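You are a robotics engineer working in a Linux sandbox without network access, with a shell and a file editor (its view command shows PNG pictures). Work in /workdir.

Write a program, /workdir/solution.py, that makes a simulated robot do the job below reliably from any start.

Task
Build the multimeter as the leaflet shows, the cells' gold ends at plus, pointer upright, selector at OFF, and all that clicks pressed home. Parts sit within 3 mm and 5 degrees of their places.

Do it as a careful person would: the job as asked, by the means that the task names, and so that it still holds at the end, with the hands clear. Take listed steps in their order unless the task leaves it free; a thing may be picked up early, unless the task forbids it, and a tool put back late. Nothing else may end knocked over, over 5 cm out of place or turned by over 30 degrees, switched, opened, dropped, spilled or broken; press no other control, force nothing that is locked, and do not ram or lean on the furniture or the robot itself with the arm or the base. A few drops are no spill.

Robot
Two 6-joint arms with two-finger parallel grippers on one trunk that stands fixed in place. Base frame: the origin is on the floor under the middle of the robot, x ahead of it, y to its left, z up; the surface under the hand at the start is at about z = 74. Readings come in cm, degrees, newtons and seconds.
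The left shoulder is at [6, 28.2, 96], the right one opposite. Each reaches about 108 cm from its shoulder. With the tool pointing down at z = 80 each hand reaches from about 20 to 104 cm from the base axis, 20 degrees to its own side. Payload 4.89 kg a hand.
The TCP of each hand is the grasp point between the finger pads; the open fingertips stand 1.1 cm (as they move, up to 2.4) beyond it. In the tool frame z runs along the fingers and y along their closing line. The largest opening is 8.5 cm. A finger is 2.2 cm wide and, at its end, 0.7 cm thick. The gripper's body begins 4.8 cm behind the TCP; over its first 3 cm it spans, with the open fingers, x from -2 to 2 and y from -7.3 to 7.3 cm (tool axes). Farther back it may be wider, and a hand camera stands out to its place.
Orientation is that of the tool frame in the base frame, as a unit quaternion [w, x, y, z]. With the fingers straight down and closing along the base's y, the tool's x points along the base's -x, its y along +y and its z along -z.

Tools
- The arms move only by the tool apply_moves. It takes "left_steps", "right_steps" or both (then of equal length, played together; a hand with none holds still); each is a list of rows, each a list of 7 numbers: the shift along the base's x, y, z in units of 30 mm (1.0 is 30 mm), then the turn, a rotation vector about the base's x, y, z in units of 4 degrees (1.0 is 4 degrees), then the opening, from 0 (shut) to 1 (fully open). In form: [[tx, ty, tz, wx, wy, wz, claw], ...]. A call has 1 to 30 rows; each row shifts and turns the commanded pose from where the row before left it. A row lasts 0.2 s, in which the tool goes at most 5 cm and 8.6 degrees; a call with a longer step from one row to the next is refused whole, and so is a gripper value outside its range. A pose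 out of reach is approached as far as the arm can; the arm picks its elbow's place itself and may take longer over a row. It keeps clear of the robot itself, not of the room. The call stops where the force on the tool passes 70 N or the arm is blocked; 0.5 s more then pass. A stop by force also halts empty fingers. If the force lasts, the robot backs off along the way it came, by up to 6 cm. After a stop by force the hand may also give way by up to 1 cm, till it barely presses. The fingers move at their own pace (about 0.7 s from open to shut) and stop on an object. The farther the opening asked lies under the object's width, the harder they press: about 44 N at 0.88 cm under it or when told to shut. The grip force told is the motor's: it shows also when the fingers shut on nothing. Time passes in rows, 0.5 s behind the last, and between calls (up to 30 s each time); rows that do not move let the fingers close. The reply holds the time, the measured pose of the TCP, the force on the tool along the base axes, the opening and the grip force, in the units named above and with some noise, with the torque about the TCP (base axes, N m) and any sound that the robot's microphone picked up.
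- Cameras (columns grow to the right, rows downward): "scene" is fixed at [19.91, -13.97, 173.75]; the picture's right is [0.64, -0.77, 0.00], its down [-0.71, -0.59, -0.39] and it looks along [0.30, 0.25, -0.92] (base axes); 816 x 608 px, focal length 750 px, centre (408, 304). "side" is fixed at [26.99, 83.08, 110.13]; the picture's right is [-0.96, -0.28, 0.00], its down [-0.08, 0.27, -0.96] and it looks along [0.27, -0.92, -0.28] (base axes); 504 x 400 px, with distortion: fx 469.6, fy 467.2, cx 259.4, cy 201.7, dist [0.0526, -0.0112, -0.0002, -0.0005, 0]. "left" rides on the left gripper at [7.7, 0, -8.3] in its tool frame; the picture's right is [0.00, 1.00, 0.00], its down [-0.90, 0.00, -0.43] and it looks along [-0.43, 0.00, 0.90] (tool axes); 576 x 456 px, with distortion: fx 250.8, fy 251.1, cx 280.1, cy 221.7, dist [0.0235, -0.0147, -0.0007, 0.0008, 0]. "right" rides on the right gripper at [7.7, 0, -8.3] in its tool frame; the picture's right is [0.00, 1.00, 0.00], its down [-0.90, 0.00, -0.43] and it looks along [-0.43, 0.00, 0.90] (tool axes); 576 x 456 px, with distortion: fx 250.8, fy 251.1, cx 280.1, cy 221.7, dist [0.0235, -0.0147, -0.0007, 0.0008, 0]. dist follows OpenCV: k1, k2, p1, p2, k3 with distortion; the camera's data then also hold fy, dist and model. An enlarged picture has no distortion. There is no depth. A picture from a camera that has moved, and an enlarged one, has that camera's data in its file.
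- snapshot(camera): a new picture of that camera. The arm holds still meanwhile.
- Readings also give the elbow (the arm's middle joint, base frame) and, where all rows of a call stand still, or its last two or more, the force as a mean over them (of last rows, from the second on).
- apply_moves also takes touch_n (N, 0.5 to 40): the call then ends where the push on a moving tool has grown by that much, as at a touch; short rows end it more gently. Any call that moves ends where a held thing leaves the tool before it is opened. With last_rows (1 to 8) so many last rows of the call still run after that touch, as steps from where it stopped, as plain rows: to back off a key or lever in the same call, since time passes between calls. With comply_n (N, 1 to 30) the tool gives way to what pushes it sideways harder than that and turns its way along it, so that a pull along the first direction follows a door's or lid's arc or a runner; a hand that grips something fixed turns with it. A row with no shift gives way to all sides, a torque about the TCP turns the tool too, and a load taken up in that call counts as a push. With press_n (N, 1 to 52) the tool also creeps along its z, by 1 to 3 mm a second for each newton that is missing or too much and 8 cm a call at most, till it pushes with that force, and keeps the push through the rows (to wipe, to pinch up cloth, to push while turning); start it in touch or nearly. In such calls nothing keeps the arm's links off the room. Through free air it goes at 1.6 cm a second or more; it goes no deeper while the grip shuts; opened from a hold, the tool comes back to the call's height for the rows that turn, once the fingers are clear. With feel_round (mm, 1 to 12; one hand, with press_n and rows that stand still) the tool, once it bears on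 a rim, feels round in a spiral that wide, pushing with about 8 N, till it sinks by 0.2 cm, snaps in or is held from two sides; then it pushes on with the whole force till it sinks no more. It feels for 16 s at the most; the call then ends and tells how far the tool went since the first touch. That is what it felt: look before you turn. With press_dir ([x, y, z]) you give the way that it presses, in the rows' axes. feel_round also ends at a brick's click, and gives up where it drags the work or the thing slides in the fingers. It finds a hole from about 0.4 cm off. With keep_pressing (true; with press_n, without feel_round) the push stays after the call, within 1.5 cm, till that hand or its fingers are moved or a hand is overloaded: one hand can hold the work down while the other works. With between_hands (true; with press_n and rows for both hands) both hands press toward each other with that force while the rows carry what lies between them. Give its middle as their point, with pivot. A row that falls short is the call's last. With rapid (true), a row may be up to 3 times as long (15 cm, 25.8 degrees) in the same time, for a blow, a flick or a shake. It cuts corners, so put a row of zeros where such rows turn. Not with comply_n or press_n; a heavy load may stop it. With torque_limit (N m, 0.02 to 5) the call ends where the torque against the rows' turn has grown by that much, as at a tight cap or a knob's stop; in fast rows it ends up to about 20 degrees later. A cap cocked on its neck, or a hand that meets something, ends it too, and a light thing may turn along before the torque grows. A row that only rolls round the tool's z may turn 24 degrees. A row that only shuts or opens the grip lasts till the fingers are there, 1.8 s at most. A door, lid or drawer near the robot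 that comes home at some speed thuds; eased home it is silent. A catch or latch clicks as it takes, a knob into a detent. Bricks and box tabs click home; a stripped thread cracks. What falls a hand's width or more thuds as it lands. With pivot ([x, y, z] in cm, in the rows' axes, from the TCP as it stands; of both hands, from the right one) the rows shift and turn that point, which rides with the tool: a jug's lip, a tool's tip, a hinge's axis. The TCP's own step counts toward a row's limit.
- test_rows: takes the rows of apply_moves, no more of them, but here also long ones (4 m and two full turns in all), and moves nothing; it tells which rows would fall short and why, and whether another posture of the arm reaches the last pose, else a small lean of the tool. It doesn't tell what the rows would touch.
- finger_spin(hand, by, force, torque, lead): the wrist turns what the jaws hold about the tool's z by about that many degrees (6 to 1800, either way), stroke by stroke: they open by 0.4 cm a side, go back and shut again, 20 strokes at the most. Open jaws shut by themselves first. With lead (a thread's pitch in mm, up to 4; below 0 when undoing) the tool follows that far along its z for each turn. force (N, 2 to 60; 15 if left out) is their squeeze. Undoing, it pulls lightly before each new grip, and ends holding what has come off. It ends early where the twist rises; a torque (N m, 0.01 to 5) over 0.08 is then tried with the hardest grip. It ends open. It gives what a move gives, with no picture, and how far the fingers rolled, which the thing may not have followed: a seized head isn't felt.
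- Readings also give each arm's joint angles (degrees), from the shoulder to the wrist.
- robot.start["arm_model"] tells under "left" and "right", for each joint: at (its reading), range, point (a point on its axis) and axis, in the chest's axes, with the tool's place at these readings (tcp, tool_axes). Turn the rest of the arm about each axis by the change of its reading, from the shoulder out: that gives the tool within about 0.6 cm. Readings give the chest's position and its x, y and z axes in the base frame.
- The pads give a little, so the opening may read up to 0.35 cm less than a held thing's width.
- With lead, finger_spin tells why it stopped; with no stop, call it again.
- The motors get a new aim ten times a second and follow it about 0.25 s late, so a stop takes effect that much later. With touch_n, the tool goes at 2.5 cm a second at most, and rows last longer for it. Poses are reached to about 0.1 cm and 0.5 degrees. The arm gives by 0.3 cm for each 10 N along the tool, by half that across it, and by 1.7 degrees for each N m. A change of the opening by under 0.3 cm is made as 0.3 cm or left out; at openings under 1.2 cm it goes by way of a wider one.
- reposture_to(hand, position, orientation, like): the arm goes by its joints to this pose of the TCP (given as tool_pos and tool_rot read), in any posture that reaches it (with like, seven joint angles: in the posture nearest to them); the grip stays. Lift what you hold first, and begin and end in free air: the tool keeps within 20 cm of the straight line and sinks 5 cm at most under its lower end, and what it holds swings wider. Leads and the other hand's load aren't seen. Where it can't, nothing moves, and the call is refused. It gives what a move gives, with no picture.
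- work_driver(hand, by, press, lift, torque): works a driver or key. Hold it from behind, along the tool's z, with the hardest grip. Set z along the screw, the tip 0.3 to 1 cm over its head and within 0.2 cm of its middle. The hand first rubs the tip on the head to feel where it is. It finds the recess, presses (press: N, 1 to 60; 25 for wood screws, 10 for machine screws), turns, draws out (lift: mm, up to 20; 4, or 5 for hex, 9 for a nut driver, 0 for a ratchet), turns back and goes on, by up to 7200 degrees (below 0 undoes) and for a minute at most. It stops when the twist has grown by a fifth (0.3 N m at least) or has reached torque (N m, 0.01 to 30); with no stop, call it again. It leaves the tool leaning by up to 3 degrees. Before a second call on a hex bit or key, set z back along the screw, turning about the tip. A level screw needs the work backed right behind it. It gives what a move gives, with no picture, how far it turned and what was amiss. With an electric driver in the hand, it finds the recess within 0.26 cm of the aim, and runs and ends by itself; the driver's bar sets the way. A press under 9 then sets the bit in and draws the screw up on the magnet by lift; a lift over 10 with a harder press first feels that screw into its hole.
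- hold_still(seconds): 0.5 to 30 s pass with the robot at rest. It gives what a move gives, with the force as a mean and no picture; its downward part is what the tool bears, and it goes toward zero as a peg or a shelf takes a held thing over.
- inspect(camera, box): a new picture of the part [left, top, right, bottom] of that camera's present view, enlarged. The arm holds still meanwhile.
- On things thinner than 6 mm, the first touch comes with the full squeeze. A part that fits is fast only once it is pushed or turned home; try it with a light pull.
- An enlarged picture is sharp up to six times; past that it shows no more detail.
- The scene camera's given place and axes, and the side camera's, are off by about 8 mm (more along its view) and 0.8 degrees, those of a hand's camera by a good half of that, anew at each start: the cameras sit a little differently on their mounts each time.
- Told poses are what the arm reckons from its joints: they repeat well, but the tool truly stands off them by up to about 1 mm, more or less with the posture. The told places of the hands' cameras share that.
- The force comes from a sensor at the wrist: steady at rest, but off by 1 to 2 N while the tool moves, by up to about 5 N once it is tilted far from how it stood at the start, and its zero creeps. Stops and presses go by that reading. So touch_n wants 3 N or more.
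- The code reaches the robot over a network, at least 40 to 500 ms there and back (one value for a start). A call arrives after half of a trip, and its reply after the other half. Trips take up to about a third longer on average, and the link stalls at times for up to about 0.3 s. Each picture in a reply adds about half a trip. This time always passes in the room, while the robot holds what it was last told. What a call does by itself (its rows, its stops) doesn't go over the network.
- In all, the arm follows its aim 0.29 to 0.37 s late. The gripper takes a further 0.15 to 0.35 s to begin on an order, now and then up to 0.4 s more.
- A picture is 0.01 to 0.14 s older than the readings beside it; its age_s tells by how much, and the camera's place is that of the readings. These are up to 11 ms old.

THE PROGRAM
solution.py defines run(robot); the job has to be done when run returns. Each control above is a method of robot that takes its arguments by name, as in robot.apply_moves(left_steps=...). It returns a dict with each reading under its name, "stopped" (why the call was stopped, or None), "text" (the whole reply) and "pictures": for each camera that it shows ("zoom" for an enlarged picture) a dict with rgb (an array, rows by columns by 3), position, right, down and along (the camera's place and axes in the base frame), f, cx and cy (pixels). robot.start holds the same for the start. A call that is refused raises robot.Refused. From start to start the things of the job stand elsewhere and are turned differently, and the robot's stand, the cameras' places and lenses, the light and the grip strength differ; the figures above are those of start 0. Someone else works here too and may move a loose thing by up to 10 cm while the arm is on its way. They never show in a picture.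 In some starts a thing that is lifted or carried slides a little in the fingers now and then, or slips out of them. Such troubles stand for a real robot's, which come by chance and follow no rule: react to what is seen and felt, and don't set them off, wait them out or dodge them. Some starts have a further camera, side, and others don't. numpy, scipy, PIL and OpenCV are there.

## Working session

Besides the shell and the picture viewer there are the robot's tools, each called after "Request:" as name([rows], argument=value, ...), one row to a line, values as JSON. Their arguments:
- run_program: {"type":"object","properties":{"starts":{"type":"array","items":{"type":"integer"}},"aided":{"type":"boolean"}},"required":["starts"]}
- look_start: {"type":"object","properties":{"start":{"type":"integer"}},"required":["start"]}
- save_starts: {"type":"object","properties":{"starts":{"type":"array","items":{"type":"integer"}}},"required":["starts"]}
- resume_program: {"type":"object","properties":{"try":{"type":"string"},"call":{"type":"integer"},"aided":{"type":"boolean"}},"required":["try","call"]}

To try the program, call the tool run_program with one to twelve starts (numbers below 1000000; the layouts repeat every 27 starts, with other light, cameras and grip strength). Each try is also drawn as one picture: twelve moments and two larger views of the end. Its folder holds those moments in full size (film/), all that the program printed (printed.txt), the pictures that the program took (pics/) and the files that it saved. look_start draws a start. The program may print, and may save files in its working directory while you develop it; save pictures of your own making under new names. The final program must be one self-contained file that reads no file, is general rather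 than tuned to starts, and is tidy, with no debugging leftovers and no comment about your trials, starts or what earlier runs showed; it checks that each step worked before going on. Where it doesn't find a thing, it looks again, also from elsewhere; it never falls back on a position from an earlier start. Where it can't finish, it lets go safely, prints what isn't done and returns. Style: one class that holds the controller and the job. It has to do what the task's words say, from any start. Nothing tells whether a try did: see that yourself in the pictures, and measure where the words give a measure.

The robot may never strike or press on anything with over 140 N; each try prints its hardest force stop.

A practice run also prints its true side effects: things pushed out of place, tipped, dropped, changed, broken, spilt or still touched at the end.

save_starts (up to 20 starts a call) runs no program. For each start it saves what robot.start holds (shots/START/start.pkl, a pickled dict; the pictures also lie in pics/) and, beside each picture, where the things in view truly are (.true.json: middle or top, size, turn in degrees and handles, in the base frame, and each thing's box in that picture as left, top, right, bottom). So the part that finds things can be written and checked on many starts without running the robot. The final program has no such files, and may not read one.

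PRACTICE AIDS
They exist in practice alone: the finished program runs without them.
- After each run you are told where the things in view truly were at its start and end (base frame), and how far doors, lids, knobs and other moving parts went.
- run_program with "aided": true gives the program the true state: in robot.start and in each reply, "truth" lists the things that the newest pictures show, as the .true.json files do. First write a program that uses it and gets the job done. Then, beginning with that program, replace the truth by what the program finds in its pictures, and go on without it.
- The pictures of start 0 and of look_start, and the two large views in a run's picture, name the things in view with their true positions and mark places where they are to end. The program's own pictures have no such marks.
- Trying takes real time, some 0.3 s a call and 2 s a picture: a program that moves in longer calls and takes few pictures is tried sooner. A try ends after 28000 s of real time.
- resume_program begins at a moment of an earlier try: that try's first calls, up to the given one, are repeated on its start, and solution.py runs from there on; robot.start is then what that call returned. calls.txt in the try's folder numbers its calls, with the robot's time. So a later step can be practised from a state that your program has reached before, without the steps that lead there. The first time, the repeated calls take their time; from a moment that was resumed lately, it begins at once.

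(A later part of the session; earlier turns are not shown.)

```bash
cd /workdir; cat src/a_geo.py src/b_kit.py
```

```text
"""Builds the multimeter kit with two arms. Lengths are in cm, angles in degrees."""
import functools
import itertools
import re
from types import SimpleNamespace as Record

import cv2
import numpy as np
from scipy.spatial.transform import Rotation

X, Y, Z = np.eye(3)


# ---------------------------------------------------------------- rigid motions

def turn(axis, angle):
    return Rotation.from_rotvec(np.radians(angle) * np.asarray(axis, float)).as_matrix()


def frame(place=(0, 0, 0), axes=np.eye(3)):
    pose = np.eye(4)
    pose[:3, :3], pose[:3, 3] = axes, place
    return pose


def inverse(pose):
    return frame(-pose[:3, :3].T @ pose[:3, 3], pose[:3, :3].T)


def carry(pose, points):
    return np.asarray(points, float) @ pose[:3, :3].T + pose[:3, 3]


def shifted(pose, shift):
    return frame(pose[:3, 3] + shift, pose[:3, :3])


def turned(pose, spin, about):
    return frame(about + spin @ (pose[:3, 3] - about), Rotation.from_matrix(spin @ pose[:3, :3]).as_matrix())


def unit(vectors):
    return vectors / (np.linalg.norm(vectors, axis=-1, keepdims=True) + 1e-12)


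def rotation_vector(axes):
    return np.degrees(Rotation.from_matrix(axes).as_rotvec())


def angle_between(a, b):
    return np.degrees(np.arccos(np.clip(np.sum(unit(a) * unit(b), -1), -1, 1)))


def swing(a, b):
    """The shortest turn that takes direction a to direction b."""
    axis = np.cross(a, b)
    if np.linalg.norm(axis) < 1e-6:
        axis = np.cross(a, X if abs(a[0]) < 0.7 else Y)
    return turn(unit(axis), angle_between(a, b))


# ---------------------------------------------------------------- shapes

def box(tone, x, y, z, bevel=0.0, flat=False):
    """A block over three ranges; a number stands for a range about zero. Flat ones are print."""
    ranges = np.array([(-r / 2, r / 2) if np.isscalar(r) else sorted(r) for r in (x, y, z)], float)
    return Record(tone=tone, round=False, centre=ranges.mean(1), half=np.ptp(ranges, axis=1) / 2,
                  axes=np.eye(3), bevel=bevel * np.ones(3), flat=flat)


def rod(tone, diameter, span, at=(0, 0), bevel=0.0, flat=False, along=Z):
    """A cylinder that spans a range along z (placed at x, y) or along x (placed at y, z)."""
    axes = np.eye(3) if along[2] else np.array([Y, Z, X]).T
    half = np.array([diameter / 2, diameter / 2, abs(span[1] - span[0]) / 2])
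    return Record(tone=tone, round=True, centre=axes @ [*at, np.mean(span)], half=half,
                  axes=axes, bevel=bevel * np.ones(3), flat=flat)


def walls(tone, length, width, thick, z, at=(0, 0), bevel=0.0):
    x, y = at
    return [wall for s in (-1, 1) for wall in (
        box(tone, (x - length / 2, x + length / 2), (y + s * width / 2, y + s * (width / 2 - thick)), z, bevel),
        box(tone, (x + s * length / 2, x + s * (length / 2 - thick)), (y - width / 2, y + width / 2), z, bevel))]


def stack(solids):
    return Record(**{key: np.array([getattr(s, key) for s in solids]) for key in vars(solids[0])})


def placed(solids, pose):
    return Record(**{**vars(solids), 'centre': carry(pose, solids.centre), 'axes': pose[:3, :3] @ solids.axes})


def joined(groups):
    return Record(**{key: np.concatenate([getattr(g, key) for g in groups]) for key in vars(groups[0])})


def chosen(group, which):
    return Record(**{key: value[which] for key, value in vars(group).items()})


def gaps(solids, points):
    """Signed distances, solids by points."""
    axes = solids.axes.transpose(0, 2, 1)
    local = np.abs(axes.astype('f4') @ points.T.astype('f4') - (axes @ solids.centre[..., None]).astype('f4'))
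    curved = solids.round
    local[curved, 0] = np.hypot(local[curved, 0], local[curved, 1])
    local[curved, 1] = -9
    over = local - solids.half[..., None].astype('f4')
    return np.sqrt(np.sum(np.maximum(over, 0) ** 2, 1)) + np.minimum(over.max(1), 0)


def nearby(solids, point, reach):
    return chosen(solids, ~solids.flat & (gaps(solids, point[None])[:, 0] < reach))


def depths(solids, eye, rays):
    """How many ray lengths from the eye each solid begins (solids by rays), inf for a miss."""
    axes, half = solids.axes.transpose(0, 2, 1), solids.half[..., None].astype('f4')
    start = (axes @ (eye - solids.centre)[..., None]).astype('f4')
    way = axes.astype('f4') @ rays.T.astype('f4')
    way[np.abs(way) < 1e-7] = 1e-7
    middle, reach = -start / way, half / np.abs(way)
    curved = solids.round
    if curved.any():
        s, w = start[curved, :2], way[curved, :2]
        square = np.sum(w * w, 1)
        room = (half[curved, 0] ** 2 - (s[:, 0] * w[:, 1] - s[:, 1] * w[:, 0]) ** 2 / square) / square
        middle[curved, :2] = (-np.sum(s * w, 1) / square)[:, None]
        reach[curved, :2] = np.where(room > 0, np.sqrt(np.abs(room)), -1)[:, None]
    near, far = (middle - reach).max(1), (middle + reach).min(1)
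    return np.where((near < far) & (near > 0), near, np.inf)


def spaced(half, step):
    count = max(1, int(round(2 * half / step)))
    return ((np.arange(count) + 0.5) / count * 2 - 1) * half


def edges_of(solid, step):
    """Edge samples: point on the core under the bevel, tangent, the two faces' normals, bevel, and
    whether it is a cylinder's flank, whose outline depends on the eye."""
    rows, half = [], solid.half
    if solid.round:
        bevel = solid.bevel[0]
        for a in np.radians(spaced(180, min(20, np.degrees(step / half[0])))):
            out = np.array([np.cos(a), np.sin(a), 0])
            rows += [(out * (half[0] - bevel) + s * Z * (half[2] - bevel), np.cross(Z, out), out, s * Z, bevel, 0)
                     for s in (-1, 1)]
        if not solid.flat:
            rows += [(z * Z, s * Z, X, -X, half[0], 1) for z in spaced(half[2] - bevel, step) for s in (-1, 1)]
    else:
        for (t, a, b), sa, sb in itertools.product(((X, Y, Z), (Y, Z, X), (Z, X, Y)), (-1, 1), (-1, 1)):
            bevel, length = solid.bevel @ t, half @ t - max(solid.bevel @ a, solid.bevel @ b)
            corner = (sa * a + sb * b) * (half - bevel)
            if length > 0.04:
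                rows += [(corner + u * t, t, sa * a, sb * b, bevel, 0) for u in spaced(length, step)]
    core, tangent, one, two, radius, flank = (np.array(column) for column in zip(*rows))
    axes = solid.axes.T
    return Record(core=core @ axes + solid.centre, tangent=tangent @ axes, one=one @ axes, two=two @ axes,
                  radius=radius, flank=flank > 0, tone=np.full(len(rows), solid.tone))


def skin_of(solid, step):
    """Points all over a solid's surface."""
    lines = [np.linspace(-h, h, int(np.ceil(2 * h / step)) + 1) for h in solid.half]
    points = np.stack(np.meshgrid(*lines), -1).reshape(-1, 3)
    points = points[(np.abs(points) > solid.half - 1e-6).any(1)]
    if solid.round:
        points[:, :2] = unit(points[:, :2]) * np.abs(points[:, :2]).max(1, keepdims=True)
    return points @ solid.axes.T + solid.centre


def shape(solids, step=0.12):
    """A thing's model: its solids, the edges that show on it and points on its surface."""
    group, shown = stack(solids), []
    for number, solid in enumerate(solids):
        edge = edges_of(solid, step)
        if solid.flat:
            thin = solid.axes[:, np.argmin(solid.half)]
            outward = thin * np.sign(thin @ solid.centre)
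            edge = chosen(edge, np.maximum(edge.one @ outward, edge.two @ outward) > 0.9)
            edge.one = edge.two = np.tile(outward, (len(edge.core), 1))
        elif len(solids) > 1:
            others = chosen(group, (np.arange(len(solids)) != number) & ~group.flat)
            sharp = edge.core + edge.radius[:, None] * (edge.one + edge.two)
            alike = (others.tone == solid.tone)[:, None]
            above, beside, under = (gaps(others, sharp + 0.02 * way) < 0 for way in
                                    (edge.one + edge.two, edge.one - edge.two, edge.two - edge.one))
            edge = chosen(edge, edge.flank | ~(above | (beside | under) & alike).any(0))
        shown.append(edge)
    return completed(group, joined(shown), np.concatenate([skin_of(s, 2 * step) for s in solids if not s.flat]))


def completed(solids, edges, skin):
    middle, bulk = (skin.min(0) + skin.max(0)) / 2, np.argmax(solids.half.prod(1) * ~solids.flat)
    return Record(solids=solids, edges=edges, skin=skin, middle=middle, bulk=chosen(solids, bulk),
                  radius=float(np.linalg.norm(skin - middle, axis=1).max()))


def merged(pieces):
    """One model made of several, each at its pose."""
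    edges = [Record(**{**vars(model.edges), 'core': carry(pose, model.edges.core),
                       **{key: getattr(model.edges, key) @ pose[:3, :3].T for key in ('tangent', 'one', 'two')}})
             for model, pose in pieces]
    return completed(joined([placed(model.solids, pose) for model, pose in pieces]), joined(edges),
                     np.concatenate([carry(pose, model.skin) for model, pose in pieces]))


# ---------------------------------------------------------------- the kit and the bench

MAT, TABLE, WOOD, RED, BLUE, GOLD, ORANGE, GREEN, WHITE, STEEL, GREY, SLATE, DARK, BLACK = range(14)
PAIR = (-1, 1)


def around(middle, width):
    return middle - width / 2, middle + width / 2


def disc(tone, diameter, z, at=(0, 0)):
    return rod(tone, diameter, around(z, 0.01), at, flat=True)


def cradle(tone, x, y, gap, width, bed, top):
    """A U-shaped holder for something that lies along x."""
    return [box(tone, around(x, 0.42), around(y, gap), (0.1, bed), 0.03)] + [
        box(tone, around(x, 0.6), (y + s * gap / 2, y + s * width / 2), (0.1, top), 0.04) for s in PAIR]


def case_solids():
    solids = [box(DARK, 12.3, 17.0, (0.01, 0.4))] + walls(DARK, 12.4, 17.1, 0.2, (0.01, 1.0))
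    solids += walls(DARK, 5.4, 2.3, 0.24, (0.1, 1.0), (0, -4.52)) + walls(DARK, 4.16, 2.56, 0.24, (0.1, 0.9), (0, 4.6))
    solids += [box(STEEL, around(x, 0.2), around(-6.85, 0.9), (0.1, 1.9)) for x in (-5.39, 0, 5.39)]
    for s in PAIR:
        solids += [box(DARK, 12.1, around(2.755 * s, 0.22), (0.1, 0.9))]
        for at, shoulder, top in (((4.7 * s, 0), 1.18, 1.9), ((4.4 * s, 6.6), 2.18, 2.9)):
            solids += [rod(DARK, 0.8, (0.1, shoulder), at, 0.02), rod(DARK, 0.41, (0.1, top), at, 0.14)]
        for x in (0.8, 4.6):
            solids += cradle(DARK, s * x, -6.85, 1.52, 2.12, 0.64, 1.57)
    return solids


def board_solids():
    solids = [box(GREEN, 10.4, 4.2, (0, 0.31), 0.02), rod(STEEL, 0.6, (0.1, 3.3), (-0.3, 0), 0.15),
              rod(WHITE, 1.93, (0.1, 0.71), (-3.1, -1.0)), disc(GREEN, 1.48, 0.71, (-3.1, -1.0))]
    solids += walls(WHITE, 1.93, 1.93, 0.22, (0.1, 0.71), (2.7, 0))
    solids += [disc(GOLD, 0.26, 0.31, (1.55 * np.sin(a) - 0.3, 1.55 * np.cos(a))) for a in np.radians(range(0, 360, 20))]
    return solids + [part for x in (-4.65, -2.25) for part in cradle(STEEL, x, 1.2, 0.7, 1.32, 0.7, 1.05)]


def bench_solids():
    """The mat with its wooden holders, and the tray, peg board and spools beside it."""
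    solids = [box(MAT, 66, (-19.5, 13.5), (-0.9, 0), 0.15), box(WOOD, around(-25.5, 6.5), (-7.4, 5.3), (-0.1, 0.33)),
              box(WOOD, (-28.1, -12.95), around(-14, 3.14), (-0.1, 0.35)),
              box(WOOD, (10.3, 27.55), around(-15.5, 2.74), (-0.1, 0.35)),
              box(WOOD, (35.7, 56), (-9.7, -1.9), (-0.9, -0.45))]
    solids += walls(WOOD, 20.3, 22, 0.45, (-0.9, 2.65), (45.85, 9.1))
    for s in PAIR:
        solids += [box(WOOD, around(2.5 * s - 25.5, 0.8), (-7.2, 5.2), (-0.8, 1.28), 0.08),
                   rod(WOOD, 1.8, (0.1, 1.2), (23.5 + 2.5 * s, -15.5)), rod(WOOD, 1.6, (-0.8, 3.3), (42.9 + 3.9 * s, -6.3)),
                   rod(ORANGE, 5.1, (-0.9, -0.65), (41.9 + 3.9 * s, -16.1)), rod(STEEL, 4.3, (-0.8, 3.6), (41.9 + 3.9 * s, -16.1)),
                   rod(ORANGE, 5.1, (3.5, 3.8), (41.9 + 3.9 * s, -16.1))]
        solids += cradle(WOOD, 15.05 + 1.2 * s, -15.5, 0.72, 1.26, 0.8, 1.15)
        for x in (-25, -16):
            solids += cradle(WOOD, x + 1.6 * s, -14, 1.52, 2.08, 0.89, 1.64)
    return solids


def jack_solids(tone):
    return [rod(tone, 1.4, (0.7, 1.9), bevel=0.08), rod(GOLD, 0.77, (0, 1.0), bevel=0.12), disc(BLACK, 0.42, 1.9)]


def room_solids(bench, leaflet):
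    """All that stands fixed: the bench, its table, the walls, a cloth, the leaning leaflet and the robot's trunk."""
    ground = stack([box(MAT, 66, (-19.5, 13.5), (-6, -0.01)), box(TABLE, 160, (-24, 50), (-6, -0.9)),
                    box(WHITE, (61.5, 70), 160, (-6, 120)), box(WHITE, 200, (42, 50), (-6, 120)),
                    rod(BLUE, 17, (-1, 3.5), (-36.5, 25))])
    return joined([placed(SHAPES['bench'].solids, bench), placed(ground, bench),
                   placed(stack([box(WHITE, 80, (0, 12), (0, 31))]), leaflet @ frame(axes=turn(X, -30))),
                   stack([box(DARK, (-20, 16), 120, (70, 80)), rod(DARK, 7, (80, 170), (-9, 0))])])


CELL = shape([rod(BLUE, 1.45, (-2.5, 1.0), bevel=0.03), rod(GOLD, 1.45, (1.0, 2.38), bevel=0.03),
              rod(STEEL, 0.56, (2.0, 2.5), bevel=0.03)])
SHAPES = dict(
    case=shape(case_solids(), 0.25),
    first_cell=CELL, second_cell=CELL,
    movement=shape([box(GREY, 3.6, 1.98, (0, 1.6), 0.08), rod(GOLD, 0.4, (1.0, 2.68), (0, -0.4), 0.1)]
                   + [box(ORANGE, 1.78, around(0.99 * s, 0.01), (0.42, 1.2), flat=True) for s in PAIR]),
    battery=shape([box(RED, 4.8, 1.7, (0, 2.6), 0.1)], 0.15),
    board=shape(board_solids(), 0.15),
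    trimmer=shape([box(BLUE, 1.4, 1.4, (0, 1.3), 0.06), rod(STEEL, 0.6, (1.0, 2.98), bevel=0.14)], 0.1),
    buzzer=shape([rod(BLACK, 1.4, (0, 1.4), bevel=0.08), disc(STEEL, 0.25, 1.4)], 0.1),
    fuse=shape([rod(WHITE, 0.56, (-1.5, 1.5))] + [rod(STEEL, 0.6, (s, 1.58 * s), bevel=0.03) for s in PAIR], 0.1),
    rotor=shape([rod(WHITE, 2.46, (0, 1.2))] + [disc(BLACK, 0.65, z) for z in (-0.001, 1.2)]),
    scale=shape([box(WHITE, 10.4, 4.4, (0, 0.25), 0.02), disc(BLACK, 0.64, 0.25, (0, -1.4))]
                + [disc(BLACK, 0.5, 0.25, (4.4 * s, 1.0)) for s in PAIR], 0.15),
    pointer=shape([rod(RED, 1.3, (0, 0.9), bevel=0.03), box(RED, 0.15, (0, 3.3), (0.16, 0.29))], 0.1),
    panel=shape([box(BLACK, 11.7, 5.2, (0, 3.2), 0.03), disc(RED, 1.92, 3.2, (4.6, 1.3)), disc(BLACK, 1.92, 3.2, (4.6, -1.3))]
                + [disc(BLACK, 0.72, 3.2, (x, 0)) for x in (-0.3, 2.7)], 0.2),
    window=shape(walls(GREY, 11.7, 5.2, 0.24, (0, 4.38), bevel=0.02) + [box(GREY, 11.3, 4.8, (4.1, 4.3))], 0.25),
    cover=shape([box(DARK, 11.7, 5.2, (0, 3.2), 0.03), box(DARK, 4.7, 1.2, (1.0, 4.3), 0.08)], 0.2),
    red_jack=shape(jack_solids(RED), 0.1),
    black_jack=shape(jack_solids(BLACK), 0.1),
    wheel=shape([rod(GOLD, 1.7, (0, 1.4), bevel=0.1), disc(BLACK, 0.65, -0.001)], 0.1),
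    selector=shape([rod(SLATE, 3.4, (0, 1.1), bevel=0.08), box(SLATE, 0.9, 3.15, (0.5, 2.12), 0.08),
                    box(WHITE, 0.21, (0.3, 1.5), around(2.12, 0.01), flat=True)]),
    bench=shape(bench_solids(), 0.5))


# ---------------------------------------------------------------- the gripper

FULL_WIDTH = 8.53
CAMERA = np.array([7.7, 0, -8.3])


def tip_reach(width):
    """How far the fingertips stand beyond the TCP at this opening."""
    return np.sqrt(5.749 ** 2 - (width / 2 - 0.57) ** 2) - 3.35


def pad_solids(width):
    tip = tip_reach(width)
    return [box(tone, 2.2, (s * (width / 2 + a), s * (width / 2 + b)), (tip - 3.75, tip), (0, 0.5, 0))
            for s in PAIR for tone, a, b in ((BLACK, 0, 0.155), (GREY, 0.155, 0.655))]


def gripper_solids(width):
    tip, inner = tip_reach(width), width / 2
    solids = pad_solids(width)
    for s in PAIR:
        solids += [box(BLACK, 1.6, (s * (inner + 0.6), s * (inner + 1.3)), (tip - 4.5, tip - 0.6)),
                   box(BLACK, 2.8, (s * (inner + 0.4), s * (inner + 2.6)), (tip - 6.0, tip - 3.4))]
    return solids + [box(BLACK, 4, 2 * (4.9 + 0.28 * width), (-8.5, -4.6)), rod(BLACK, 8.4, (-24, -6.5)),
                     box(BLACK, (-5.6, 0), 4, (-12.5, -8.3))]


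def camera_solid():
    return box(BLACK, (5.6, 10.6), 4.4, (-13, -7.4))
```

```bash
cd /workdir; cat src/c_fit.py src/e_plan.py
```

```text
# ---------------------------------------------------------------- fitting models to pictures

FINE = (0.14, 0.1, 0.07, 0.05, 0.04)


def pixels(view, points):
    local = (points - view.pose[:3, 3]) @ view.pose[:3, :3]
    return local[..., :2] / np.maximum(local[..., 2:], 1e-3) * view.focal + view.centre


def rays_through(view, spots):
    local = (np.asarray(spots, float) - view.centre) / view.focal
    return np.concatenate([local, np.ones_like(local[..., :1])], -1) @ view.pose[:3, :3].T


def within(view, spots, margin=2):
    return ((spots > margin) & (spots < np.array(view.image.shape[1::-1]) - 1 - margin)).all(-1)


def sample(image, spots):
    flat = spots.reshape(len(spots), -1, 2).astype('f4')
    values = cv2.remap(image, flat, None, cv2.INTER_LINEAR, borderMode=cv2.BORDER_REPLICATE)
    return values.reshape(spots.shape[:-1] + image.shape[2:])


def outline(model, pose, view, screens):
    """The model's edges as this view sees them: points, the directions across and along them, and
    their tones. Screens are other solids that may hide them."""
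    edge, eye = model.edges, carry(inverse(pose), view.pose[:3, 3])
    sight = unit(eye - edge.core)
    first, second = np.sum(edge.one * sight, 1), np.sum(edge.two * sight, 1)
    across = unit(np.cross(edge.tangent, sight))
    across[(np.sum(across * (edge.one + edge.two), 1) < 0) & ~edge.flank] *= -1
    rim = (first * second < 0) | edge.flank
    points = edge.core + edge.radius[:, None] * np.where(rim[:, None], across, unit(edge.one + edge.two))
    keep = ((np.maximum(first, second) > 0.05) | edge.flank) & (np.abs(np.sum(edge.tangent * sight, 1)) < 0.97)
    seen = Record(points=carry(pose, points), across=across @ pose[:3, :3].T, along=edge.tangent @ pose[:3, :3].T,
                  rim=rim, print=np.sum(edge.one * edge.two, 1) > 0.9, tone=edge.tone)
    seen = chosen(seen, keep & within(view, pixels(view, seen.points), 4))
    eye = view.pose[:3, 3]
    own = placed(chosen(model.solids, ~model.solids.flat), pose)
    rays = seen.points + 0.04 * seen.across * seen.rim[:, None] - eye
    clear = depths(own, eye, rays).min(0) > 1 - 0.12 / np.linalg.norm(rays, axis=1)
    if screens is not None and len(screens.half):
        for side in (-0.06, 0.06):
            rays = seen.points + side * seen.across - eye
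            clear &= depths(screens, eye, rays).min(0) > 1 - 0.25 / np.linalg.norm(rays, axis=1)
    return chosen(seen, clear)


def edge_offsets(view, seen, window):
    """How far across each model edge the picture's edge lies, and how distinct that is (0 to 1)."""
    pixel = np.median((seen.points - view.pose[:3, 3]) @ view.pose[:3, 2]) / view.focal
    window = max(window, 2.5 * pixel)
    step = max(0.8 * pixel, window / 14)
    offsets = np.arange(-np.ceil(window / step) - 2, np.ceil(window / step) + 3) * step
    points = (seen.points[:, None, None] + offsets[:, None, None] * seen.across[:, None, None]
              + np.array([-2, 0, 2])[:, None] * pixel * seen.along[:, None, None])
    colours = sample(view.image, pixels(view, points)).mean(2)
    contrast = np.linalg.norm(colours[:, 2:] - colours[:, :-2], axis=2)
    left, middle, right = contrast[:, :-2], contrast[:, 1:-1], contrast[:, 2:]
    offsets = offsets[2:-2]
    strength = middle / (colours[:, 2:-2].mean(2) + 25)
    merit = np.sqrt(strength) * np.exp(-(offsets / window) ** 2) * ((middle >= left) & (middle > right))
    best = np.arange(len(merit)), merit.argmax(1)
    between = 0.5 * (right - left)[best] / np.maximum((2 * middle - left - right)[best], 1e-6)
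    distinct = np.clip((strength[best] - 0.035) / 0.15, 0, 1) * (merit[best] > 0)
    return offsets[best[1]] + np.clip(between, -0.5, 0.5) * step, distinct, pixel


def nudged(pose, change, about):
    """The pose after a small shift and a small turn (radians) about a point, in the base's axes."""
    return shifted(turned(pose, Rotation.from_rotvec(change[3:]).as_matrix(), about), change[:3])


def robust_solve(rows, offsets, weights, scale, stiffness, pull):
    """Least squares that plays down outliers, with springs that pull the unknowns toward given values."""
    change = np.zeros(rows.shape[1])
    for spread in (3 * scale, 2 * scale, scale, scale):
        trust = weights / (1 + ((offsets - rows @ change) / spread) ** 2) ** 2 / (3 * scale) ** 2
        change = np.linalg.solve(rows.T @ (rows * trust[:, None]) + stiffness,
                                 rows.T @ (offsets * trust) + stiffness @ pull)
    return change


def slides(view, seen, reach, count):
    """The shifts across the line of sight that lay these edges best on the picture's edges."""
    if len(seen.points) < 3:
        return []
    spots = pixels(view, seen.points)
    normals = unit(pixels(view, seen.points + 0.01 * seen.across) - spots)
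    depth = np.median((seen.points - view.pose[:3, 3]) @ view.pose[:3, 2])
    radius = reach * view.focal / depth
    step = max(1.5, radius / 20)
    image = np.log(cv2.GaussianBlur(view.image, (0, 0), 0.6 * step) + 25)
    line = np.arange(-radius, radius + step, step)
    shifts = np.stack(np.meshgrid(line, line), -1).reshape(-1, 1, 2)
    few = slice(None, None, 1 + len(spots) // 250)
    ahead, behind = (sample(image, spots[few] + s * step * normals[few] + shifts) for s in PAIR)
    merit = np.minimum(np.linalg.norm(ahead - behind, axis=2), 0.5).mean(1)
    merit *= 1 - 0.1 * np.sum(shifts[:, 0] ** 2, 1) / radius ** 2
    merit = merit.reshape(len(line), -1).astype('f4')
    peaks = np.flatnonzero(merit >= cv2.dilate(merit, np.ones((3, 3), 'u1')))
    best = peaks[np.argsort(-merit.flat[peaks])[:count]]
    return list(shifts[best, 0] @ view.pose[:3, :2].T * depth / view.focal)


def body(model, pose, give=(5, 60), axes=np.eye(3)):
    """A model to be fitted. Give tells how far it may be off, in cm and degrees along the given axes."""
    shift, spin = (np.ones(3) * amount for amount in give)
    stiffness = np.zeros((6, 6))
    stiffness[:3, :3] = axes / shift ** 2 @ axes.T
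    stiffness[3:, 3:] = axes / np.radians(spin) ** 2 @ axes.T
    return Record(model=model, pose=pose, expected=pose, stiffness=stiffness, match=0.0, count=0)


def rig(views, give=(0.001, 0.001)):
    """Views whose cameras are off by the same unknown amount. Each may carry fixed bodies as marks."""
    return Record(views=[Record(**vars(view)) for view in views], offset=np.eye(4),
                  stiffness=np.diag(np.repeat([give[0], np.radians(give[1])], 3) ** -2.0))


def adjust(bodies, rigs, windows, screens=None):
    """Fits bodies and cameras together to the edges in the pictures, in ever narrower windows.
    Each body's match is then the share of its edges that the pictures show where they should be."""
    size = 6 * (len(bodies) + len(rigs))
    for window in windows:
        rows, offsets, weights, hits = [np.zeros((0, size))], [[]], [[]], [[[]] for _ in bodies]
        middles = [carry(b.pose, b.model.middle) for b in bodies]
        solids = [placed(chosen(b.model.solids, ~b.model.solids.flat), b.pose) for b in bodies]
        for r, cameras in enumerate(rigs, len(bodies)):
            for view in cameras.views:
                for k, thing in enumerate(bodies + getattr(view, 'marks', [])):
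                    others = [s for j, s in enumerate(solids) if j != k] + [view.hand] + [screens] * (screens is not None)
                    seen = outline(thing.model, thing.pose, view, joined(others) if k < len(bodies) else None)
                    if len(seen.points) < 3:
                        continue
                    offset, distinct, pixel = edge_offsets(view, seen, window)
                    row = np.zeros((len(offset), size))
                    lever = np.cross(seen.points - view.pose[:3, 3], seen.across)
                    row[:, 6 * r:6 * r + 6] = -np.hstack([seen.across @ view.pose[:3, :3], lever @ view.pose[:3, :3]])
                    if k < len(bodies):
                        row[:, 6 * k:6 * k + 6] = np.hstack([seen.across, np.cross(seen.points - middles[k], seen.across)])
                        hits[k].append(((np.abs(offset) < 0.025 + 0.6 * pixel) & (distinct > 0.1))[seen.rim | seen.print])
                    rows.append(row)
                    offsets.append(offset)
                    weights.append(distinct * np.where(seen.rim | seen.print, 1, 0.3) / (1 + (pixel / 0.03) ** 2))
        stiffness, pull = np.zeros((size, size)), []
        for k, item in enumerate(bodies + rigs):
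            stiffness[6 * k:6 * k + 6, 6 * k:6 * k + 6] = item.stiffness
        for thing, middle in zip(bodies, middles):
            pull += [carry(thing.expected, thing.model.middle) - middle,
                     np.radians(rotation_vector(thing.expected[:3, :3] @ thing.pose[:3, :3].T))]
        for cameras in rigs:
            pull += [-cameras.offset[:3, 3], -np.radians(rotation_vector(cameras.offset[:3, :3]))]
        change = robust_solve(np.vstack(rows), np.concatenate(offsets), np.concatenate(weights), max(window / 3, 0.012),
                              stiffness, np.concatenate(pull)).reshape(-1, 6)
        for thing, middle, step, hit in zip(bodies, middles, change, hits):
            thing.pose, hit = nudged(thing.pose, step, middle), np.concatenate(hit)
            thing.match, thing.count = hit.sum() / (len(hit) + 3), len(hit)
        for cameras, step in zip(rigs, change[len(bodies):]):
            step = nudged(np.eye(4), step, np.zeros(3))
            cameras.offset = cameras.offset @ step
            for view in cameras.views:
                view.pose = view.pose @ step


def lock_on(thing, view, screens, reach):
    """The best of several fits of a body to one view, begun where it is and at the likeliest shifts."""
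    seen, fits = outline(thing.model, thing.pose, view, joined([screens, view.hand])), []
    for shift in [0 * Z] + slides(view, seen, reach, 3):
        fits.append(Record(**{**vars(thing), 'pose': shifted(thing.pose, shift)}))
        adjust(fits[-1:], [rig([view])], FINE, screens)
    return max(fits, key=lambda fit: fit.match)


def fit_together(base, thing, views):
    """Fits a base and a thing on or over it to two cameras' views, the second of which may be a little off."""
    def attempt(base, thing, views, windows):
        bodies = [Record(**vars(base)), Record(**vars(thing))]
        adjust(bodies, [rig(views[:1]), rig(views[1:], (0.1, 0.3))], windows)
        return bodies

    plain = attempt(base, thing, views, (0.2,) + FINE)
    cover = placed(chosen(thing.model.solids, ~thing.model.solids.flat), thing.pose)
    first, second = (lock_on(base, view, cover, 2.0) for view in views)
    change = first.pose @ inverse(second.pose)
    views = [views[0], Record(**{**vars(views[1]), 'pose': change @ views[1].pose})]
    under = placed(chosen(base.model.solids, ~base.model.solids.flat), first.pose)
    tries = [attempt(first, lock_on(thing, view, under, 0.8), views, FINE) for view in views]
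    return max([plain] + tries, key=lambda bodies: sum(one.match for one in bodies) + 0.03 * (bodies is plain))


def agreement(model, pose, views):
    """The mean distinctness of the picture's edges right where the model has its edges."""
    marks = []
    for view in views:
        seen = outline(model, pose, view, None)
        offset, distinct, pixel = edge_offsets(view, seen, 0.04)
        marks.append(distinct * np.exp(-(offset / (0.01 + 0.5 * pixel)) ** 2))
    return np.concatenate(marks).mean()


def mount_from_pads(views):
    """How a hand's camera sits off its told place, from pictures of its own finger pads."""
    best = None
    for depth in np.linspace(-1.2, 1.2, 9):
        pads, first = views[0].marks[0], Record(**{**vars(views[0]), 'pose': views[0].pose @ frame(depth * Z)})
        start = frame(depth * Z - slides(first, outline(pads.model, pads.pose, first, None), 1.2, 1)[0] @ first.pose[:3, :3])
        cameras = rig(views, (0.5, 0.7))
        for view in cameras.views:
            view.pose = view.pose @ start
        adjust([], [cameras], (0.15, 0.1, 0.07, 0.05, 0.04, 0.03))
        merit = np.mean([agreement(view.marks[0].model, view.marks[0].pose, [view]) for view in cameras.views])
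        if best is None or merit > best[0]:
            best = merit, start @ cameras.offset
    return best[1]


# ---------------------------------------------------------------- the arms

def arm_chain(start, side):
    model = start['arm_model'][side]
    chest = frame(start['chest position'], np.array(start['chest axes']).T)
    real = np.linalg.norm(model['axis'], axis=1) > 0.5
    return Record(real=real, at=np.array(model['at'])[real], limits=np.array(model['range'])[real],
                  points=carry(chest, model['point'])[real], axes=unit(np.array(model['axis'])[real] @ chest[:3, :3].T),
                  tool=tool_pose(start, side))


def tool_pose(readings, side):
    return frame(readings[side + '_tool_pos'], Rotation.from_quat(np.roll(readings[side + '_tool_rot'], -1)).as_matrix())


def posture(chain, angles):
    pose, points, axes = np.eye(4), [], []
    spins = Rotation.from_rotvec(np.radians(angles - chain.at)[:, None] * chain.axes).as_matrix()
    for point, axis, spin in zip(chain.points, chain.axes, spins):
        points.append(carry(pose, point))
        axes.append(pose[:3, :3] @ axis)
        pose = pose @ frame(point - spin @ point, spin)
    return Record(angles=angles, points=np.array(points), axes=np.array(axes), tool=pose @ chain.tool)


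def posture_for(chain, tool, seed=None):
    """The posture that brings the hand to this pose, well inside the joints' ranges, or None."""
    angles = np.array(chain.at if seed is None else seed)
    for _ in range(14):
        arm = posture(chain, angles)
        pointing = arm.tool[:3, 2]
        error = np.r_[tool[:3, 3] - arm.tool[:3, 3], 20 * np.cross(pointing, tool[:3, 2])]
        if np.linalg.norm(error) < 0.2:
            roll = rotation_vector(tool[:3, :3] @ arm.tool[:3, :3].T) @ arm.axes[5]
            angles[5] = (angles[5] + roll + 180) % 360 - 180
            inside = (angles > chain.limits[:, 0] + 8) & (angles < chain.limits[:, 1] - 8)
            return posture(chain, angles) if inside.all() and angles[2] > 20 and 12 < angles[4] < 168 else None
        tipping = arm.axes[:5] - np.outer(arm.axes[:5] @ pointing, pointing)
        rates = np.hstack([np.cross(arm.axes[:5], arm.tool[:3, 3] - arm.points[:5]), 20 * tipping])
        step = np.degrees(np.linalg.solve(rates @ rates.T + np.eye(5), rates @ error))
        angles[:5] += step / max(1, np.abs(step).max() / 25)
    return None


def bones(arm):
    """The corners of an arm's middle line. The upper arm stands out sideways from the forearm."""
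    base, shoulder, elbow = arm.points[:3]
    return np.array([base, shoulder, elbow + shoulder - base, *arm.points[2:5], carry(arm.tool, -24 * Z)])


def limbs(arm):
    """Rods that cover an arm from its shoulder to its wrist."""
    corners = bones(arm)
    return joined([placed(stack([rod(BLACK, thick, (-5, np.linalg.norm(b - a) + 5))]), frame(a, swing(Z, unit(b - a))))
                   for a, b, thick in zip(corners, corners[1:], (15, 14, 14, 11, 11, 11))])


def whole_arm(arm, width):
    return joined([placed(stack(gripper_solids(width) + [camera_solid()]), arm.tool), limbs(arm)])


@functools.lru_cache(None)
def probes(width, spare):
    """Points on the gripper as it closes by so much a side on this width, and the extra room each needs."""
    tip, outer = tip_reach(width), width / 2 + spare + 0.655
    points = [skin_of(box(0, 2.2, (s * width / 2, s * outer), span), step)
              for s in PAIR for span, step in (((tip - 1.5, tip), 0.28), ((tip - 3.75, tip - 2), 0.6))]
    points += [skin_of(solid, max(0.6, 0.15 * (tip - solid.centre[2])))
               for solid in gripper_solids(width + 2 * spare)[4:] + [camera_solid()]]
    points = np.concatenate(points)
    return Record(points=points, room=np.clip(0.1 * (tip - 2 - points[:, 2]), 0, 1))


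def clearance(arm, width, spare, solids, margin=0.0):
    """The least gap that an arm with its gripper leaves to the solids and to itself, less a margin round the gripper."""
    hand = probes(round(width, 2), spare)
    corners = np.vstack([bones(arm), carry(arm.tool, CAMERA)])
    spine = np.linspace(corners[:-1], corners[1:], 6, axis=1)
    itself = np.linalg.norm(spine[:2].reshape(-1, 1, 3) - spine[4:].reshape(-1, 3), axis=2).min() - 12
    close = nearby(solids, carry(arm.tool, -8 * Z), 19)
    free = gaps(close, carry(arm.tool, hand.points)).min(0, initial=9) - np.maximum(hand.room, margin)
    return min(free.min(), itself, gaps(solids, spine[2:-1].reshape(-1, 3)).min() - 6.5)


# ---------------------------------------------------------------- choosing how to take a part

def grip(x, y, z, closing=Y, spin=0):
    """A block within a part that can be pinched. Its patch lies midway between the pads."""
    block, axes = box(0, x, y, z), swing(Y, closing)
    half, axes = np.abs(block.half @ axes), turn(Z, spin) @ axes
    patch = np.stack(np.meshgrid(*[spaced(h, max(0.08, h / 12)) for h in half * (1, 0, 1)]), -1).reshape(-1, 3)
    return Record(axes=axes, width=2 * half[1], patch=patch @ axes.T + block.centre)


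def cylinder_grips(diameter, span):
    return [grip(0, diameter, span), grip(0.8 * diameter, 0.8 * diameter, span, Z)]


def block_grips(x, y, z, closings):
    return [grip(x, y, z, closing) for closing in closings]


GRIPS = dict(
    first_cell=[grip(0, 1.45, (-2.4, 2.3)), grip(0.5, 0.5, 5.0, Z)], movement=block_grips(3.6, 1.98, (0, 1.6), (X, Y)),
    battery=block_grips(4.8, 1.7, (0, 2.6), (X, Y)), board=[grip(10.4, 4.2, (0, 0.3))],
    trimmer=[grip(1.4, 1.4, (0, 1.3)), grip(0.4, 0.4, (0, 2.98), Z)] + [grip(0, 0.6, (1.3, 2.9), Y, spin) for spin in (0, 25, 65)],
    buzzer=cylinder_grips(1.4, (0, 1.4)),
    fuse=[grip(0, 0.58, 3.1), grip(0.5, 0.5, 3.16, Z)], rotor=cylinder_grips(2.46, (0, 1.2)),
    scale=[grip(10.4, 4.4, (0, 0.25))], panel=[grip(11.7, 5.2, (0, 3.2))], window=[grip(11.7, 5.2, (0, 4.38))],
    pointer=[grip(0, 1.3, (0, 0.9), Y, spin) for spin in range(0, 180, 15)] + [grip(1, 1, (0, 0.9), Z)],
    cover=[grip(4.7, 1.2, (3.2, 4.3)), grip(11.7, 5.2, (0, 3.2))], wheel=cylinder_grips(1.7, (0, 1.4)),
    red_jack=[grip(0, 1.4, (0.7, 1.9)), grip(0.6, 0.6, (0, 1.9), Z)],
    selector=[grip(0.9, 3.15, (1.1, 2.12), X)] + [grip(0, 3.4, (0, 1.1), Y, spin) for spin in range(0, 180, 30)])
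GRIPS.update(second_cell=GRIPS['first_cell'], black_jack=GRIPS['red_jack'])
# How many turns about its z leave a part as it was.
FOLDS = dict(first_cell=24, second_cell=24, fuse=24, buzzer=24, rotor=24, wheel=24, red_jack=24, black_jack=24,
             trimmer=4, battery=2, window=2, cover=2)
REVERSIBLE = ('battery', 'fuse', 'rotor')
SPARE = 0.2


def symmetries(kind):
    count = FOLDS.get(kind, 1)
    spins = [frame(axes=turn(Z, 360 / count * k)) for k in range(count)]
    upended = turned(np.eye(4), turn(X, 180), SHAPES[kind].middle[2] * Z)
    return np.array(spins + [spin @ upended for spin in spins if kind in REVERSIBLE])


def lean_cost(axes):
    """What it costs to lean the tool and to tip its closing line."""
    lean = np.degrees(np.arccos(np.clip(-axes[..., 2, 2], -1, 1)))
    skew = np.degrees(np.arcsin(np.minimum(np.abs(axes[..., 2, 1]), 1)))
    return np.where((lean < 77) & (skew < 40), 0.4 * (lean / 70) ** 2 + 0.002 * lean + 0.5 * (skew / 30) ** 2, np.inf)


def room_cost(gap):
    return np.where(gap > 0.04, 1.2 * np.clip(1 - gap / 0.24, 0, 1) ** 2, np.inf)


def tip_gaps(solids, poses, width, spare, swell=0.0):
    """The gap between the solids and the fingers' ends, for many poses of the tool."""
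    tip, across = tip_reach(width) + swell, np.array([0, 0.5, 1]) * (spare + 0.655) + width / 2
    points = np.array([(x * (1.1 + swell), s * y, tip - z) for s in PAIR for y in across
                       for z, xs in ((0, np.linspace(-1, 1, 7)), (0.7, PAIR), (1.5, PAIR)) for x in xs])
    found = [np.zeros(0)]
    for first in range(0, len(poses), 128):
        some = poses[first:first + 128]
        spots = (points @ some[:, :3, :3].transpose(0, 2, 1) + some[:, None, :3, 3]).reshape(-1, 3)
        middle = spots.mean(0)
        close = nearby(solids, middle, np.linalg.norm(spots - middle, axis=1).max() + 0.4)
        found.append(gaps(close, spots).min(0, initial=1).reshape(len(some), -1).min(1))
    return np.concatenate(found)


def pinches(model, grasp, axes):
    """Poses of the tool, in the part's frame and with these axes, that pinch the part firmly, with their costs."""
    centre = grasp.patch.mean(0)
    local = (grasp.patch - centre) @ axes
    wide, deep = local[:, 0].max(), local[:, 2].max()
    depth = np.array([0.15, 0.25, 0.35, 0.45, 0.55, 0.7, 0.85, 1.0, 1.2, 1.5, 1.9])
    x, z = (v.reshape(-1, 1) for v in np.meshgrid(np.linspace(-1, 1, 15) * (wide + 0.7), depth[depth < 2 * deep + 0.75] - deep))
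    inside = np.minimum(z - local[:, 2], 1.1 - np.abs(local[:, 0] - x))
    share = np.clip(inside / 0.1, 1e-6, 1)
    share /= share.sum(1, keepdims=True)
    touch = share @ local
    spread = np.sqrt(12 * np.maximum(share @ np.sum(local ** 2, 1) - np.sum(touch ** 2, 1), 0))
    firm = np.clip(inside.max(1) / 0.45, 0, 1) * np.minimum(0.15 + spread, 1)
    cost = (1.6 * (1 - firm) ** 2 + 0.06 * np.linalg.norm(touch @ axes.T + centre - model.middle, axis=1)
            + 0.12 * np.abs(x[:, 0] - touch[:, 0]))
    holds = np.array([frame(centre + axes @ (u, 0, v - tip_reach(grasp.width)), axes) for u, v in zip(x[:, 0], z[:, 0])])
    pads = stack(gripper_solids(grasp.width + 0.1)[:4])
    pads.half = pads.half + (0.06, 0, 0.06)
    keep = [k for k in np.flatnonzero(firm > 0.2) if gaps(pads, carry(inverse(holds[k]), model.skin)).min() > 0]
    return holds[keep], cost[keep]


def plan_transfer(kind, pose, goals_for, solids, workers):
    """The cheapest way for one hand to take the part from its pose to one of the goals, or None.
    For each grip, goals_for gives the part's possible poses, their costs and a weight for leaning there."""
    model, starts, options = SHAPES[kind], pose @ symmetries(kind), []
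    for grasp in GRIPS[kind]:
        goals, costs, weight = goals_for(grasp)
        for slant in range(0, 360, 10):
            axes = grasp.axes @ turn(Y, slant)
            leans = lean_cost(starts[:, :3, :3] @ axes), costs + weight * lean_cost(goals[:, :3, :3] @ axes)
            options.append((sum(lean.min() for lean in leans), grasp, axes, (starts, goals), leans))
    best = Record(cost=8.0)
    for bound, grasp, axes, ends, leans in sorted(options, key=lambda option: option[0]):
        if bound > best.cost - 0.15:
            break
        holds, own = pinches(model, grasp, axes)
        tables = []
        for poses, lean in zip(ends, leans):
            table = np.full((len(holds), len(poses)), np.inf)
            floor = own + sum(t.min(1) for t in tables) + (0 if tables else leans[1].min())
            rows, columns = np.nonzero(floor[:, None] + lean < best.cost)
            table[rows, columns] = lean[columns] + room_cost(tip_gaps(solids, poses[columns] @ holds[rows], grasp.width, SPARE))
            tables.append(table)
        totals = own + sum(table.min(1) for table in tables)
        for k, side, flip in itertools.product(np.argsort(totals)[:3], workers, (0, 180)):
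            if totals[k] < best.cost - 0.05:
                hold = holds[k] @ frame(axes=turn(Z, flip))
                take, put = (best_stance(workers[side], poses, hold, lean, table[k], grasp.width)
                             for poses, lean, table in zip(ends, leans, tables))
                if own[k] + take.cost + put.cost < best.cost:
                    best = Record(cost=own[k] + take.cost + put.cost, side=side, hold=hold, width=grasp.width, take=take, put=put)
    return best if best.cost < 8 else None


def best_stance(worker, poses, hold, leans, bounds, width):
    """Of the part's equivalent poses, the one where the whole arm holds it most at ease.
    Stances like those already tried on this part cost extra."""
    best, chain = Record(cost=np.inf), worker.chain
    order = np.argsort(bounds + 0.02 * (poses @ hold)[:, 0, 0] + 0.02)
    for k in order[:12]:
        if bounds[k] >= best.cost - 0.03:
            continue
        arm = posture_for(chain, poses[k] @ hold)
        if arm and posture_for(chain, shifted(arm.tool, 6 * Z), arm.angles):
            gap = clearance(arm, width, SPARE, worker.solids)
            across = max(0, -arm.tool[1, 3] * np.sign(chain.points[0, 1]))
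            repeats = sum(np.sum(tool[:3, :3] * arm.tool[:3, :3]) > 2.8 for tool in worker.tried)
            cost = leans[k] + room_cost(gap) + 0.15 * (arm.angles[5] / 170) ** 2 + 0.0008 * across ** 2 + 0.2 * repeats
            if cost < best.cost:
                best = Record(cost=cost, part=poses[k], arm=arm, gap=gap)
    return best


def free_spot(bench, solids, near):
    """A roomy place on the mat, not far from the given point."""
    points = level_grid(bench, np.arange(-28, 29), np.arange(-15, 8), 0).reshape(-1, 3)
    standing = chosen(solids, ~solids.flat & (solids.tone > TABLE))
    room = np.min([gaps(standing, points + height * Z).min(0) for height in (0.2, 2.5)], 0)
    return points[np.argmax(np.minimum(room, 5.5) - 0.03 * np.linalg.norm(points - near, axis=1))]


def rests_at(model, spot, axes):
    """The poses, one for each heading, in which a part turned this way just clears the mat at the spot."""
    place = -axes @ model.middle * (1, 1, 0) + (0.04 - (model.skin @ axes.T)[:, 2].min()) * Z
    return [frame(spot, turn(Z, yaw)) @ frame(place, axes) for yaw in range(0, 360, 30)]
```

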